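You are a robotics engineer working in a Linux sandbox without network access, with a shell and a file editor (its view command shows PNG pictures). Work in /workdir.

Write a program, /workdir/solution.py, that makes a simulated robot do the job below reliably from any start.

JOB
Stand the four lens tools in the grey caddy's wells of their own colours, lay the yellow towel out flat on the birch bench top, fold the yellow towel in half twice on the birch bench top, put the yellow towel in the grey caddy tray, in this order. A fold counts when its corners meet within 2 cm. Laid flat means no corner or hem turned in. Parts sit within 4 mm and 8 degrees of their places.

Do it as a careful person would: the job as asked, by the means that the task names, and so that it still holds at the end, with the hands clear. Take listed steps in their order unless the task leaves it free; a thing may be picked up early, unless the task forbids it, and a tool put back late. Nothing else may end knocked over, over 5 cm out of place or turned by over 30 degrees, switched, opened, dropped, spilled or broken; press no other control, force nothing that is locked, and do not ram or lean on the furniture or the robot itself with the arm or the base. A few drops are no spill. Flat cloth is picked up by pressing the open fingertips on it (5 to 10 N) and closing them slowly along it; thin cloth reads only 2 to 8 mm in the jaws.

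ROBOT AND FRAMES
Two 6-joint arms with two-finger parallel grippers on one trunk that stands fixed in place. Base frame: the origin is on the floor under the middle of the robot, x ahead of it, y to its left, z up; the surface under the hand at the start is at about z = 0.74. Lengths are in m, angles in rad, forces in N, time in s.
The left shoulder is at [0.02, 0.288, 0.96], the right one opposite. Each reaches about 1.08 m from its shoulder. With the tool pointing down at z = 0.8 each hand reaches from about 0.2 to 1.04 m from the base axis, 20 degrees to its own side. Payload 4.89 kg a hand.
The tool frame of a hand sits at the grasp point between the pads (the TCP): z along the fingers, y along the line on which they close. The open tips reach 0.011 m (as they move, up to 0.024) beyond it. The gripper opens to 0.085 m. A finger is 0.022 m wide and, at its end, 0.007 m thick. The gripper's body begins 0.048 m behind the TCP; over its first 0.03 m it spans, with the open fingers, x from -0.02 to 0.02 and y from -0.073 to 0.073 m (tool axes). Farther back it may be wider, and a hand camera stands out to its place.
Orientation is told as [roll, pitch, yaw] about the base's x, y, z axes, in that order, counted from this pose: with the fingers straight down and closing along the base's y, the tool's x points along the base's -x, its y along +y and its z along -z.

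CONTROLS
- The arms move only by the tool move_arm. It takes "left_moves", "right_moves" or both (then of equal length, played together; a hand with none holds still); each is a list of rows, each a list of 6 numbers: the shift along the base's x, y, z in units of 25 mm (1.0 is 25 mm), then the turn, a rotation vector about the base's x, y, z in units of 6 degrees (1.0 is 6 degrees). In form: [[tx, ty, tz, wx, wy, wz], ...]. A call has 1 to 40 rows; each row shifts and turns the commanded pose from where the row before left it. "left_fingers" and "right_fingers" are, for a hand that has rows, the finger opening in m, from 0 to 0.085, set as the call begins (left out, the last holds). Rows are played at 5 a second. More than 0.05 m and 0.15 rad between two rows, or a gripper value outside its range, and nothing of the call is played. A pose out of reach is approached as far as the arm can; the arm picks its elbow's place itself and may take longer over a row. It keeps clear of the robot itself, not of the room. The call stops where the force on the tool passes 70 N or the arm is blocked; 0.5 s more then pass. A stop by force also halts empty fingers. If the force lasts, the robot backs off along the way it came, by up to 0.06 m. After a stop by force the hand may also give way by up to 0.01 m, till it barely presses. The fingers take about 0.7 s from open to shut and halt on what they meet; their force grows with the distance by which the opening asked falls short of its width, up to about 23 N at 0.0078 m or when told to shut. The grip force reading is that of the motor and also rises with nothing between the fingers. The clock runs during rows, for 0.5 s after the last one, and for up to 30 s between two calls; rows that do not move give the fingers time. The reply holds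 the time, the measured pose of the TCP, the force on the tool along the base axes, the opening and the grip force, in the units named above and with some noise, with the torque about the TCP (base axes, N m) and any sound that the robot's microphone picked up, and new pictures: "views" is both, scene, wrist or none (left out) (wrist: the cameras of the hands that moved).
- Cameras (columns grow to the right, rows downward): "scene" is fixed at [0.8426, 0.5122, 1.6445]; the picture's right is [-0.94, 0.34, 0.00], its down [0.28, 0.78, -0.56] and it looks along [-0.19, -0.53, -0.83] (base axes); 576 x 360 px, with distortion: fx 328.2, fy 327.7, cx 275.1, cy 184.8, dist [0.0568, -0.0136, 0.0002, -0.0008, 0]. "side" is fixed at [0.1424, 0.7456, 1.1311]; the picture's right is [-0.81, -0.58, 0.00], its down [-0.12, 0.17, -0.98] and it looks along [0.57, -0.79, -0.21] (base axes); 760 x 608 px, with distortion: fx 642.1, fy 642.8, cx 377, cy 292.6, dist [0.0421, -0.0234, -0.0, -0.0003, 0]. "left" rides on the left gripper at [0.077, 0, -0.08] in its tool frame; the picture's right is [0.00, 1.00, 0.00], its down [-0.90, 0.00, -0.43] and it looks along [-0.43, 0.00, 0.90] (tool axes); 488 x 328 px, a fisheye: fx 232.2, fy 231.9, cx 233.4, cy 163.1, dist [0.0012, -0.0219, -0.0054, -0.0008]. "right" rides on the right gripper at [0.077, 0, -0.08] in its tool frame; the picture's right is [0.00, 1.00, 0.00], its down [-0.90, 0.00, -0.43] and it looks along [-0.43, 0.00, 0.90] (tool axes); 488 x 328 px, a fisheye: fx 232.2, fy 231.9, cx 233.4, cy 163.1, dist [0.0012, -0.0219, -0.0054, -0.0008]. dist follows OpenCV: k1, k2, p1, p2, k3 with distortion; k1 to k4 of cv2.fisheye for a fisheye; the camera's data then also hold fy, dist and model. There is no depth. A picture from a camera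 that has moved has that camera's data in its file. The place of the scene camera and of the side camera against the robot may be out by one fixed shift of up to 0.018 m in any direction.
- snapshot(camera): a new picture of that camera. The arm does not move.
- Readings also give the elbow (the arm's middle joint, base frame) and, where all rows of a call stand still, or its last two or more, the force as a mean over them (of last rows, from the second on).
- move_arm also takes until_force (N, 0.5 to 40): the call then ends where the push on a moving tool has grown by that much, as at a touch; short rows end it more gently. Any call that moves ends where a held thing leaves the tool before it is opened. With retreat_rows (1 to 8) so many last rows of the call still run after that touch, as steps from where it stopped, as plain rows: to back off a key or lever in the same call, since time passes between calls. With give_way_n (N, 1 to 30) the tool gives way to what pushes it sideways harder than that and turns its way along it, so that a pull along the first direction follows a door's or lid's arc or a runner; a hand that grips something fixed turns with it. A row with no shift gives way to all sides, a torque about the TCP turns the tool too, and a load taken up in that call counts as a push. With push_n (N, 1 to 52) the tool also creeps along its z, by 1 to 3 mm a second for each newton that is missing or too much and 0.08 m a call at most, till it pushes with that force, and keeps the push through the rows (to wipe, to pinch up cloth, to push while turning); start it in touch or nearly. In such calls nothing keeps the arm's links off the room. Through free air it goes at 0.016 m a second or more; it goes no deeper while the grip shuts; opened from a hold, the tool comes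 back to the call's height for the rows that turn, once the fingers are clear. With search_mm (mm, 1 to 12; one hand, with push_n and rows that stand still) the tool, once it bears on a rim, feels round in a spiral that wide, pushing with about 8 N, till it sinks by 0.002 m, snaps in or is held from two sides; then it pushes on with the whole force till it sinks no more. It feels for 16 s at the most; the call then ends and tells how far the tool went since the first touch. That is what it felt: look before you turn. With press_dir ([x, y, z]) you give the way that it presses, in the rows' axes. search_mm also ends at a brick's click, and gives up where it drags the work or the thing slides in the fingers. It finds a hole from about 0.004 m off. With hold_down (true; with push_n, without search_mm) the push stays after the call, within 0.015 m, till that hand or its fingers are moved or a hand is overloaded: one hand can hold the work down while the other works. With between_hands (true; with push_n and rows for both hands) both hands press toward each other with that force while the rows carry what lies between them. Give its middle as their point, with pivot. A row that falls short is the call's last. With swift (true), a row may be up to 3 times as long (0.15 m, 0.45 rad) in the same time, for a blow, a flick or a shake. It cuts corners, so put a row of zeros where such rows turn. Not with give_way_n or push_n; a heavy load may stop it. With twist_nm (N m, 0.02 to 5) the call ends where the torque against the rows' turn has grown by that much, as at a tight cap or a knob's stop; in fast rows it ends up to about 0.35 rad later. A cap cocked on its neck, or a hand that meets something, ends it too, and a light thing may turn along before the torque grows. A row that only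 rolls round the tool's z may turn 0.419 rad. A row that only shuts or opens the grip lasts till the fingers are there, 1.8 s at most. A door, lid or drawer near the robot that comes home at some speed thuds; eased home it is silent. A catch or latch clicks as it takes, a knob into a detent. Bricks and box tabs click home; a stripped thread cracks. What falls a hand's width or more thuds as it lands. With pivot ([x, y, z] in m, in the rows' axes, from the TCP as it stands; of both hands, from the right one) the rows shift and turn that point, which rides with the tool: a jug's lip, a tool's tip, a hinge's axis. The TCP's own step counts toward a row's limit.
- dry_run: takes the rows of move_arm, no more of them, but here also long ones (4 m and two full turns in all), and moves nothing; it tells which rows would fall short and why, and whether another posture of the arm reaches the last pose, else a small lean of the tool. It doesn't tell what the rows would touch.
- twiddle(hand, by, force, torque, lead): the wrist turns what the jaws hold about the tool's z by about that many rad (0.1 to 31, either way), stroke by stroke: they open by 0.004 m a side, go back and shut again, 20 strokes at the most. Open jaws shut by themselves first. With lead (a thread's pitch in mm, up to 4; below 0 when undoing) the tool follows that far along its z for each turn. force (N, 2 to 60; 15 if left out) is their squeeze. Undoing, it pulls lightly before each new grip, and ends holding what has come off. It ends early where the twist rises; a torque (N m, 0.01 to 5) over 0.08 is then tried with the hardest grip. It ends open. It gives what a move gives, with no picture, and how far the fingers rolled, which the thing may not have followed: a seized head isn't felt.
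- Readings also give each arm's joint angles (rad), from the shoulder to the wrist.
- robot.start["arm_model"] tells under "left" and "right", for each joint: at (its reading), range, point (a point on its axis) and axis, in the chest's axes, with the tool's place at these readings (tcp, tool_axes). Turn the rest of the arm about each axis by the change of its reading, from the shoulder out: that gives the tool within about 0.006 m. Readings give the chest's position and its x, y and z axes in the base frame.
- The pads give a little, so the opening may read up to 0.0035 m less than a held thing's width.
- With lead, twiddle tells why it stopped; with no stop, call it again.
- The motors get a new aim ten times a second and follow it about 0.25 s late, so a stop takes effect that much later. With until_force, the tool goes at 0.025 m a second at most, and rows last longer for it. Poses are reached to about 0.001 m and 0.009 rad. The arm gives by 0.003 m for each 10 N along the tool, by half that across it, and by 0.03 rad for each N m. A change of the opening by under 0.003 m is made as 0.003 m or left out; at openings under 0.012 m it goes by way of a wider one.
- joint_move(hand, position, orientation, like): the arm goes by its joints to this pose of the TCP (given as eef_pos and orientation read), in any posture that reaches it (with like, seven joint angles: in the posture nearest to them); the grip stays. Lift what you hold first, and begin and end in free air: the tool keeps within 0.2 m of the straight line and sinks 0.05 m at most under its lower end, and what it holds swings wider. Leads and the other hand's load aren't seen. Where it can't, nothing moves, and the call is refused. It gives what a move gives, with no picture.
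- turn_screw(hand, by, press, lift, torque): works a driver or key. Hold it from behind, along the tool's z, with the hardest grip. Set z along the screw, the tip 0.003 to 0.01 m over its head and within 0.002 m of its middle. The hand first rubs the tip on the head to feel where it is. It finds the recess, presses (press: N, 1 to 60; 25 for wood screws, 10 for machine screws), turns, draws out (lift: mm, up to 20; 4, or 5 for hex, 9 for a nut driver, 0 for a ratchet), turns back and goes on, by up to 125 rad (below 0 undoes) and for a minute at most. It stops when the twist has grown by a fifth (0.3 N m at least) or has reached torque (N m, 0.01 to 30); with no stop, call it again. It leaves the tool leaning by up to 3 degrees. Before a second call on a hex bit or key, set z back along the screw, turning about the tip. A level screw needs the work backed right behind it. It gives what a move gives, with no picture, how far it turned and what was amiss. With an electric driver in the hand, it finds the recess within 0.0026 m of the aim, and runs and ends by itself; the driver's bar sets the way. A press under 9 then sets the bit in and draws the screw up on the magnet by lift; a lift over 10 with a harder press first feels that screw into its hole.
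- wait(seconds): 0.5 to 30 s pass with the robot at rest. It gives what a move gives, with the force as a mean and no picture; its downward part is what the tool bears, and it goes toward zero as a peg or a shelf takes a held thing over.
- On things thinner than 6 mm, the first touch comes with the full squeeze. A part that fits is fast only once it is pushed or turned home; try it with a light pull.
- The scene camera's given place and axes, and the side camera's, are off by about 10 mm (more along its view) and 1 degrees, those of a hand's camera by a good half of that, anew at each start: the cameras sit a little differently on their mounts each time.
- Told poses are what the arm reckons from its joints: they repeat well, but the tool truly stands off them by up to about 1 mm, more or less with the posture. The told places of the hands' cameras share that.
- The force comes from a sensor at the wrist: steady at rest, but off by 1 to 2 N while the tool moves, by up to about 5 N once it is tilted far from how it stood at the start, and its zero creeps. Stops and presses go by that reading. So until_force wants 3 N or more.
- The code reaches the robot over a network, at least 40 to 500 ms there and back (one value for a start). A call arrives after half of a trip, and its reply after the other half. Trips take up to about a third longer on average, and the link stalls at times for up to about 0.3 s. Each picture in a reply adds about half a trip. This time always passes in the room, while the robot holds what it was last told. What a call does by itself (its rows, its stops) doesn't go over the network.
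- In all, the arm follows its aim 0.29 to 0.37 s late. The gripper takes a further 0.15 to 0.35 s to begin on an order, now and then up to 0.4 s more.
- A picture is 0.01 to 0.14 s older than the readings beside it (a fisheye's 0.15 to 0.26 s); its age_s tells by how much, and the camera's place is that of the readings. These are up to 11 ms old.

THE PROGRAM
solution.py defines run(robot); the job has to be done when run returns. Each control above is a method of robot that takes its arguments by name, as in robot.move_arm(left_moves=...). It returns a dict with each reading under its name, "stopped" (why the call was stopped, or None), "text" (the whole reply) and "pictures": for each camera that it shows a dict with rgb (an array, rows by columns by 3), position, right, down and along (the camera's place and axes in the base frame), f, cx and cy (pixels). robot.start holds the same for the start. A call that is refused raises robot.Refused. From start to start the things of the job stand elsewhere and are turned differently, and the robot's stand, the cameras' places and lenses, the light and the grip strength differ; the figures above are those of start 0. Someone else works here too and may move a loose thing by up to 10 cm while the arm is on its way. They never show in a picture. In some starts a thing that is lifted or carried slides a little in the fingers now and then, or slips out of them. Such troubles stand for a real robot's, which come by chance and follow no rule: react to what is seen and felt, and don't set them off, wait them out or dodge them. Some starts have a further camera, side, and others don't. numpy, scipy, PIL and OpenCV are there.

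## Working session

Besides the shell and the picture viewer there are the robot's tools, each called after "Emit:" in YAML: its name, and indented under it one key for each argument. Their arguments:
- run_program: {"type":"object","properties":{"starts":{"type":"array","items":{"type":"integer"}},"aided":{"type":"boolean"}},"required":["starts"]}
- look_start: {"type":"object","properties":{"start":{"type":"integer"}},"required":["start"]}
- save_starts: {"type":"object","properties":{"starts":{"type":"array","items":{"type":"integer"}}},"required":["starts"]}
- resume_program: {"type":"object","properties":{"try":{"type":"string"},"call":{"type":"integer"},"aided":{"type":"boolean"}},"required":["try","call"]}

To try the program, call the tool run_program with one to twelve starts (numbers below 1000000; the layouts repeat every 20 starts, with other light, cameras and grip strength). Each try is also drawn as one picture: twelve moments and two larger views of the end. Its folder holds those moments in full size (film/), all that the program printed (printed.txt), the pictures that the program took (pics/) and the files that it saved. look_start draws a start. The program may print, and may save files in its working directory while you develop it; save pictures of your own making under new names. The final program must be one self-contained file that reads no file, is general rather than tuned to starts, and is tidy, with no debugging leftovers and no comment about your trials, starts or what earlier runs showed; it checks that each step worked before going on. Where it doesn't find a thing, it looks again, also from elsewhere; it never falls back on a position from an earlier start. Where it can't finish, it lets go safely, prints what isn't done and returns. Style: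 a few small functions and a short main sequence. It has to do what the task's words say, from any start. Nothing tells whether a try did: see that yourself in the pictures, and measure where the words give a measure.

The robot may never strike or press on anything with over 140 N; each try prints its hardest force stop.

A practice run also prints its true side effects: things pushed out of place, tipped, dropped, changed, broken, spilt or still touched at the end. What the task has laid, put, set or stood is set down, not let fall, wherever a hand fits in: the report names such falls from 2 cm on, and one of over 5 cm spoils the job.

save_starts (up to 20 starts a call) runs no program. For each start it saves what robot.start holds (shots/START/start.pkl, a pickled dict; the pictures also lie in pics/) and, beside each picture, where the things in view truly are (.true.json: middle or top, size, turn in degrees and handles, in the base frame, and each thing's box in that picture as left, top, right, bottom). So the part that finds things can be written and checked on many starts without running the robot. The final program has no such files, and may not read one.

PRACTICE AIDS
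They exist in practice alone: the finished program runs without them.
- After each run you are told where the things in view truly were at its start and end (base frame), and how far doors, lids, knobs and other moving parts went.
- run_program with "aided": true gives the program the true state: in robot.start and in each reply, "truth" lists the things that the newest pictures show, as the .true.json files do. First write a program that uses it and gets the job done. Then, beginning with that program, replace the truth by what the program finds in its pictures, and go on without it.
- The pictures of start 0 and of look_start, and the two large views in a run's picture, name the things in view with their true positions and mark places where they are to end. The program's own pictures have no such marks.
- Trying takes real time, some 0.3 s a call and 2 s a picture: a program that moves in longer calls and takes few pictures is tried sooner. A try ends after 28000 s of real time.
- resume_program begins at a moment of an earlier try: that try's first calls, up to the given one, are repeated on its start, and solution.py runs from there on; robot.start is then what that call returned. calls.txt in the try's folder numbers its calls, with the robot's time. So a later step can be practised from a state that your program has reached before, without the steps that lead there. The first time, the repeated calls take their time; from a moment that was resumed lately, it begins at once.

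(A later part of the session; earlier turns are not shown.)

```bash
cd /workdir; cmp solution.py runs/061_start216/solution.py && echo same; wc -l solution.py; grep -n -i -E "open\(|imwrite|pickle|truth|debug|\.save|start [0-9]" solution.py | head; cd dev; timeout 200 python3 un.py 216,219,220,221,223,224,227 2>&1 | tail -90
```

```text
same
1353 solution.py
216 82 0.31 | 101 0.62 | 119 0.84 | 126 0.69 | 133 1.01 s[311,316,312,317] g[2,4,7,3] r0.014 | 140 1.01 s[312,316,313,318] g[2,3,6,4] r0.014 | 158 f0.51 s[160,316,159,311] g[3,2,2,11] r0.017 | 178 f0.26 s[160,160,159,161] g[2,2,2,4] r0.017 | 194 f0.26 s[161,159,159,162] g[2,3,3,5] r0.018 | 202 f0.21 s[162,127,159,133] g[1,3,7,8] r0.015 | 244 T0.25 s[158,161,152,156] g[4,7,1,5] r0.027 | 249 T0.25 s[152,160,159,159] g[2,4,0,6] r0.018
219 82 0.26 | 101 0.61 | 119 0.73 | 120 0.73 | 127 0.74 | 134 0.74 | 152 0.86 | 159 0.70 | 166 1.00 s[314,309,312,313] g[6,6,5,3] r0.035 | 184 f0.51 s[159,318,158,309] g[2,1,2,7] r0.024 | 204 f0.27 s[158,164,161,161] g[2,3,3,2] r0.021 | 219 f0.27 s[160,164,160,159] g[0,3,3,2] r0.022 | 227 f0.22 s[162,136,158,131] g[1,2,7,6] r0.020 | 268 T0.26 s[166,163,152,162] g[4,3,3,3] r0.027 | 274 T0.26 s[159,163,155,162] g[4,2,2,4] r0.027
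220 83 0.24 | 102 0.30 | 120 0.61 | 138 0.77 | 144 0.65 | 151 0.96 s[305,306,306,308] g[2,1,6,1] r0.022 | 170 f0.48 s[155,302,153,311] g[2,1,8,7] r0.028 | 190 f0.25 s[154,157,156,155] g[3,4,2,2] r0.018 | 205 f0.25 s[155,158,155,157] g[3,4,2,3] r0.019 | 213 f0.21 s[156,133,153,132] g[2,4,6,6] r0.020 | 233 T0.29 s[168,168,168,164] g[4,3,3,3] r0.022 | 239 T0.28 s[149,167,172,171] g[5,2,4,7] r0.020
221 80 0.26 | 99 0.60 | 117 0.86 | 124 0.70 | 131 1.02 s[313,315,317,314] g[4,8,2,7] r0.026 | 138 1.02 s[313,315,317,315] g[4,7,1,6] r0.025 | 157 f0.52 s[161,321,161,316] g[4,1,5,6] r0.023 | 177 f0.27 s[163,160,164,160] g[4,4,2,5] r0.029 | 192 f0.27 s[164,163,162,163] g[4,5,3,5] r0.025 | 200 f0.22 s[165,132,162,132] g[2,4,6,6] r0.018
223 89 0.24 | 91 0.24 | 109 0.46 | 127 0.73 | 134 0.63 | 141 0.94 | 148 0.73 | 155 0.93 | 178 0.88 | 184 0.70 | 191 1.02 s[311,317,313,319] g[3,2,4,6] r0.018 | 209 f0.51 s[160,308,159,318] g[6,1,7,4] r0.019 | 229 f0.26 s[157,159,163,161] g[1,2,1,4] r0.022 | 244 f0.26 s[158,160,162,162] g[1,2,2,5] r0.022 | 251 f0.22 s[159,135,160,134] g[1,2,5,6] r0.016 | 272 T0.26 s[161,154,160,162] g[6,2,2,4] r0.016 | 277 T0.26 s[156,155,162,163] g[9,1,1,5] r0.016
224 77 0.27 | 96 0.61 | 114 0.79 | 121 0.66 | 128 1.00 s[308,317,313,314] g[3,4,5,11] r0.018 | 135 1.00 s[308,317,313,313] g[3,3,5,10] r0.018 | 154 f0.51 s[158,318,158,312] g[9,1,4,6] r0.021 | 173 f0.26 s[158,161,161,158] g[2,3,4,4] r0.019 | 189 f0.26 s[158,161,160,160] g[1,3,3,5] r0.020 | 197 f0.22 s[161,138,159,138] g[2,2,7,5] r0.018 | 217 T0.26 s[160,159,158,155] g[3,4,2,3] r0.015 | 223 T0.24 s[138,157,159,161] g[5,2,2,4] r0.016
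227 77 0.28 | 96 0.64 | 114 0.81 | 115 0.82 | 122 0.68 | 129 1.00 s[310,315,311,314] g[4,5,5,7] r0.012 | 136 1.00 s[310,315,310,314] g[4,4,5,7] r0.012 | 154 f0.50 s[155,312,158,313] g[2,1,2,6] r0.016 | 174 f0.26 s[159,157,159,160] g[4,3,4,4] r0.020 | 190 f0.26 s[159,158,159,160] g[3,3,4,5] r0.019 | 197 f0.21 s[159,126,158,128] g[2,3,6,8] r0.013
```

```bash
cd /workdir; ls runs | tail -14; ls runs/061_start219; for s in 216 217 218 219 220 221 222 223 224 225 226 227; do echo "== $s"; tail -3 runs/061_start$s/printed.txt; done
```

```text
059_start203
060_start203
061_start216
061_start217
061_start218
061_start219
061_start220
061_start221
061_start222
061_start223
061_start224
061_start225
061_start226
061_start227
calls.txt
film
film.png
pics
printed.txt
solution.py
== 216
== 217
== 218
== 219
== 220
== 221
== 222
== 223
== 224
== 225
== 226
Not done: the towel (the towel could not be laid flat).
== 227
```

View /workdir/runs/061_start221/film.png

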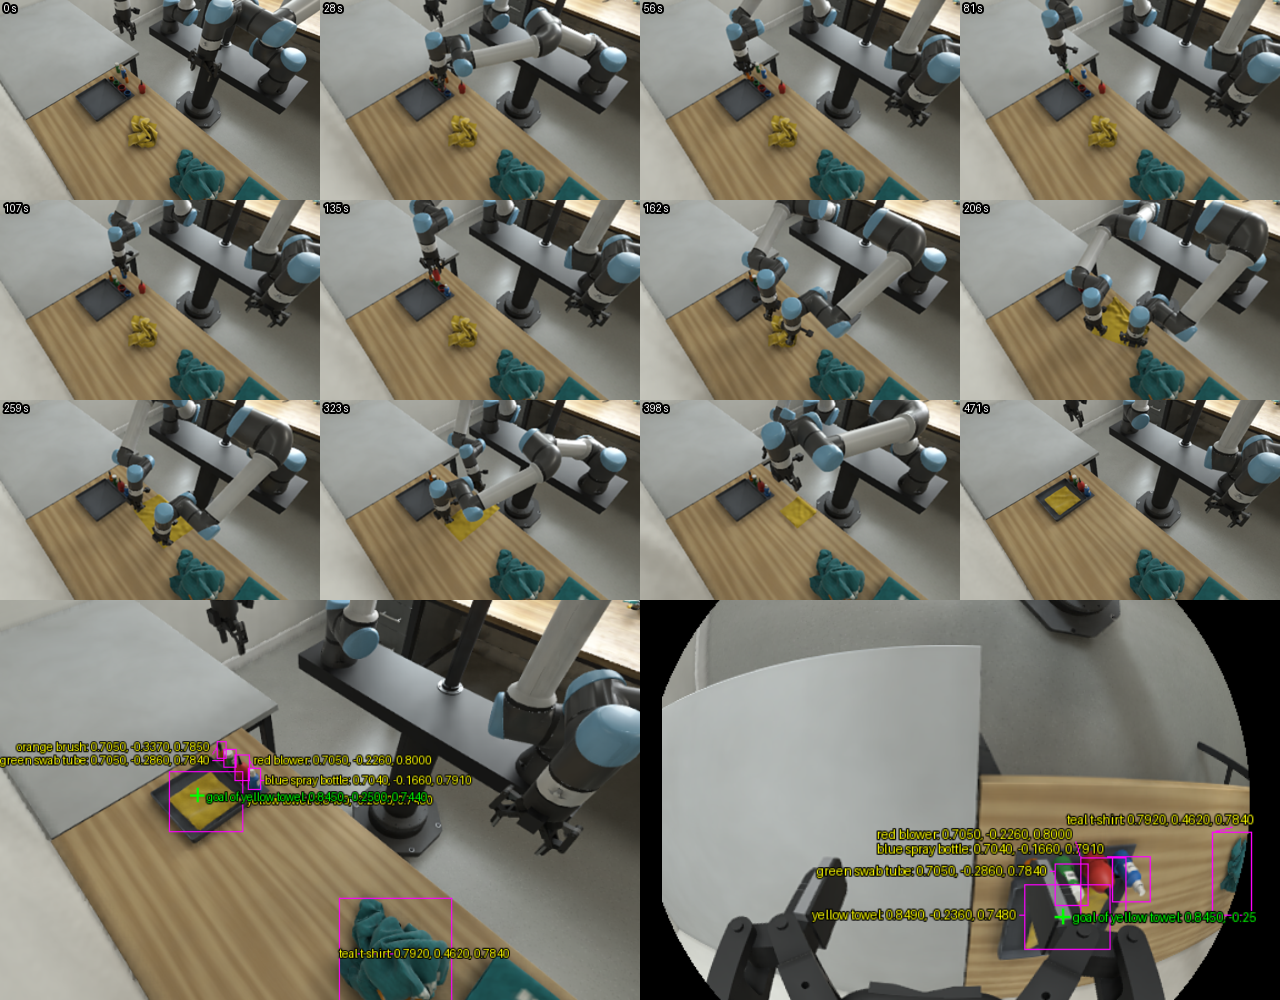

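View /workdir/runs/061_start227/film.png

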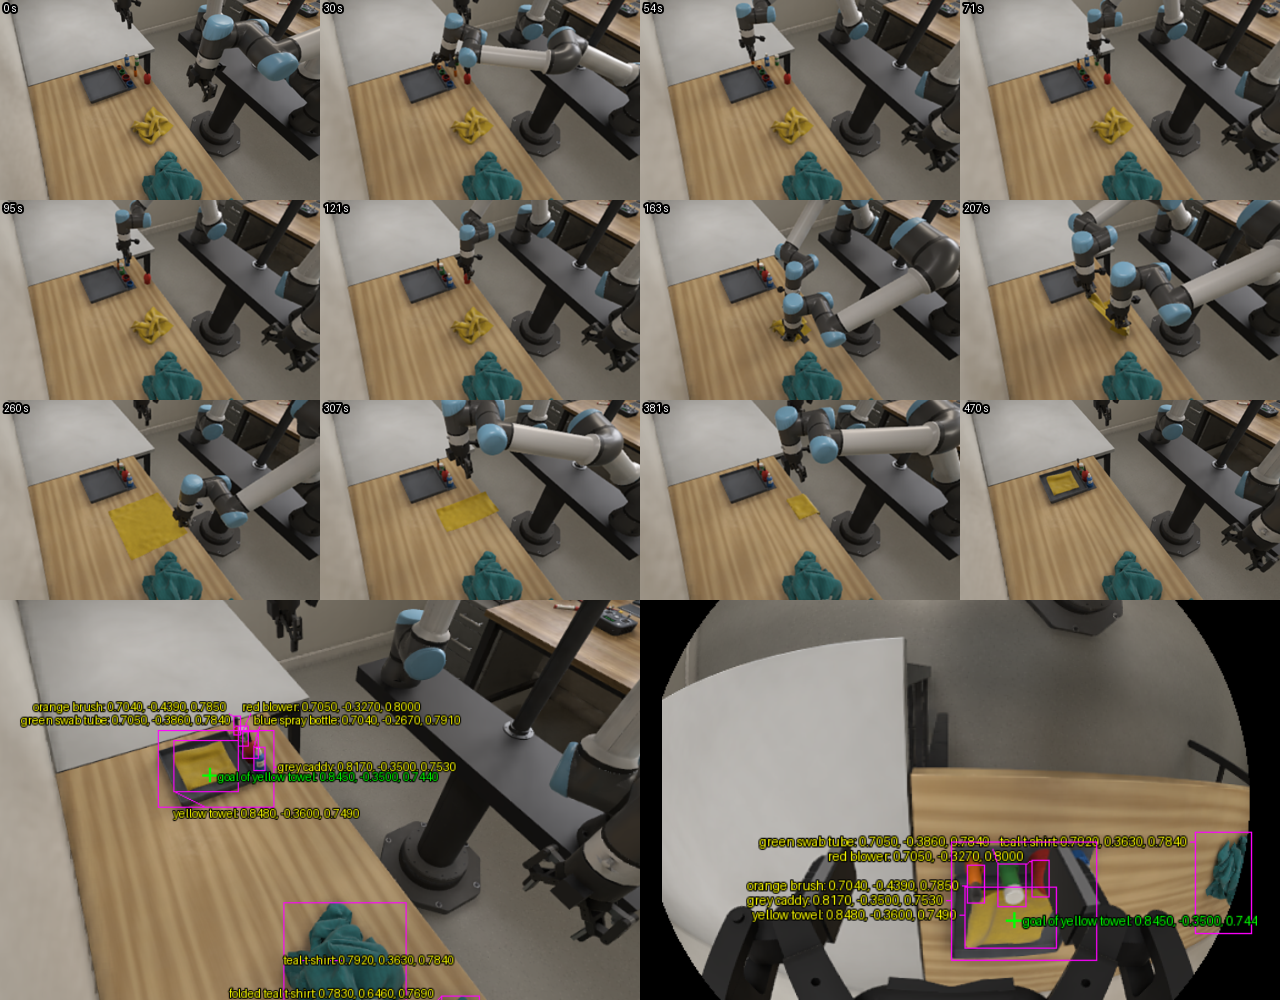

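```bash
cd /workdir/dev; timeout 200 python3 un.py 218,222,225 2>&1 | tail; for s in 221 227; do ls ../runs/061_start$s/pics | tail -8; tail -3 ../runs/061_start$s/calls.txt | cut -c1-200; done
```

```text
218 81 0.32 | 100 0.40 | 118 0.34 | 135 0.70 | 153 0.72 | 170 0.72 | 171 0.72 | 188 0.72 | 205 0.67 | 206 0.68 | 222 0.49 | 224 0.48 | 240 0.70 | 241 0.70 | 258 0.86 | 264 0.68 | 271 0.91 | 287 0.73 | 303 0.66 | 319 0.40 | 320 0.40 | 336 0.36 | 352 0.25 | 353 0.25 | 369 0.72 | 385 0.91 | 392 0.71 | 398 1.03 s[315,313,318,321] g[9,2,8,6] r0.034 | 409 1.04 s[319,313,319,320] g[11,3,2,7] r0.031 | 426 f0.53 s[163,325,159,321] g[4,2,2,3] r0.021 | 448 f0.28 s[164,164,162,164] g[7,2,2,1] r0.027 | 463 f0.28 s[164,163,161,170] g[6,3,2,4] r0.024 | 470 f0.23 s[164,136,162,140] g[3,3,6,7] r0.021 | 495 T0.25 s[159,156,153,158] g[6,2,2,5] r0.030 | 500 T0.25 s[154,156,155,157] g[4,2,1,6] r0.028
222 85 0.26 | 103 0.60 | 121 0.66 | 139 0.34 | 156 0.61 | 173 0.84 | 180 0.69 | 187 1.02 s[315,318,314,317] g[2,15,5,10] r0.013 | 209 0.98 s[321,308,298,317] g[12,8,5,11] r0.019 | 216 0.78 | 223 1.03 s[317,318,315,317] g[12,3,8,6] r0.014 | 239 0.99 s[320,309,302,318] g[5,18,13,13] r0.024 | 246 0.79 | 252 1.02 s[313,316,316,319] g[1,14,6,11] r0.013 | 274 0.98 s[324,309,292,318] g[12,8,16,7] r0.020 | 280 0.79 | 287 1.03 s[315,317,316,320] g[9,2,8,7] r0.014 | 304 1.03 s[319,314,315,320] g[3,3,4,6] r0.015 | 321 f0.52 s[161,326,162,305] g[5,2,6,7] r0.015 | 342 f0.26 s[159,161,163,158] g[3,3,3,3] r0.017 | 357 f0.26 s[159,161,163,158] g[3,3,3,4] r0.016 | 364 f0.22 s[162,138,160,135] g[3,3,7,6] r0.013 | 388 T0.26 s[162,159,157,159] g[7,1,1,2] r0.021 | 394 T0.26 s[158,160,156,159] g[6,1,0,2] r0.021
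225 88 0.27 | 107 0.70 | 131 0.78 | 138 0.67 | 145 1.02 s[311,316,317,318] g[3,7,8,5] r0.027 | 157 1.02 s[311,314,318,318] g[5,5,5,5] r0.024 | 176 f0.51 s[159,305,157,321] g[5,0,3,12] r0.019 | 197 f0.27 s[160,162,162,161] g[2,2,3,3] r0.026 | 213 f0.27 s[161,161,161,162] g[3,2,3,4] r0.031 | 220 f0.21 s[163,125,158,128] g[4,3,8,7] r0.022 | 270 0.11 | 271 0.11 | 285 0.12 | 286 0.13 | 300 0.23 | 316 0.24 | 318 0.24 | 334 0.35 | 350 0.28 | 351 0.27 | 367 0.52 | 368 0.51 | 384 0.47 | 400 0.35 | 401 0.35 | 417 0.68 | 432 0.70 | 448 0.69 | 464 0.70 | 485 0.77 | 491 0.67 | 498 1.00 s[308,317,314,316] g[2,5,4,37] r0.025 | 504 1.01 s[314,317,312,315] g[3,7,4,11] r0.021 | 521 f0.52 s[161,315,158,323] g[10,3,6,14] r0.025 | 541 f0.27 s[160,163,162,162] g[5,3,3,3] r0.023 | 556 f0.27 s[160,161,160,163] g[5,3,4,4] r0.027 | 563 f0.20 s[161,120,161,128] g[4,3,5,8] r0.021 | 603 T0.25 s[160,158,145,161] g[5,3,2,7] r0.033 | 608 T0.25 s[156,157,151,161] g[4,2,1,7] r0.027
221_right.json
221_right.png
226_right.json
226_right.png
227_right.json
227_right.png
228_right.json
228_right.png
187 466.8 s move_arm
188 468.2 s move_arm
189 470.6 s move_arm
240_right.json
240_right.png
245_right.json
245_right.png
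246_right.json
246_right.png
247_right.json
247_right.png
206 466.8 s move_arm
207 468.1 s move_arm
208 470.0 s move_arm
```

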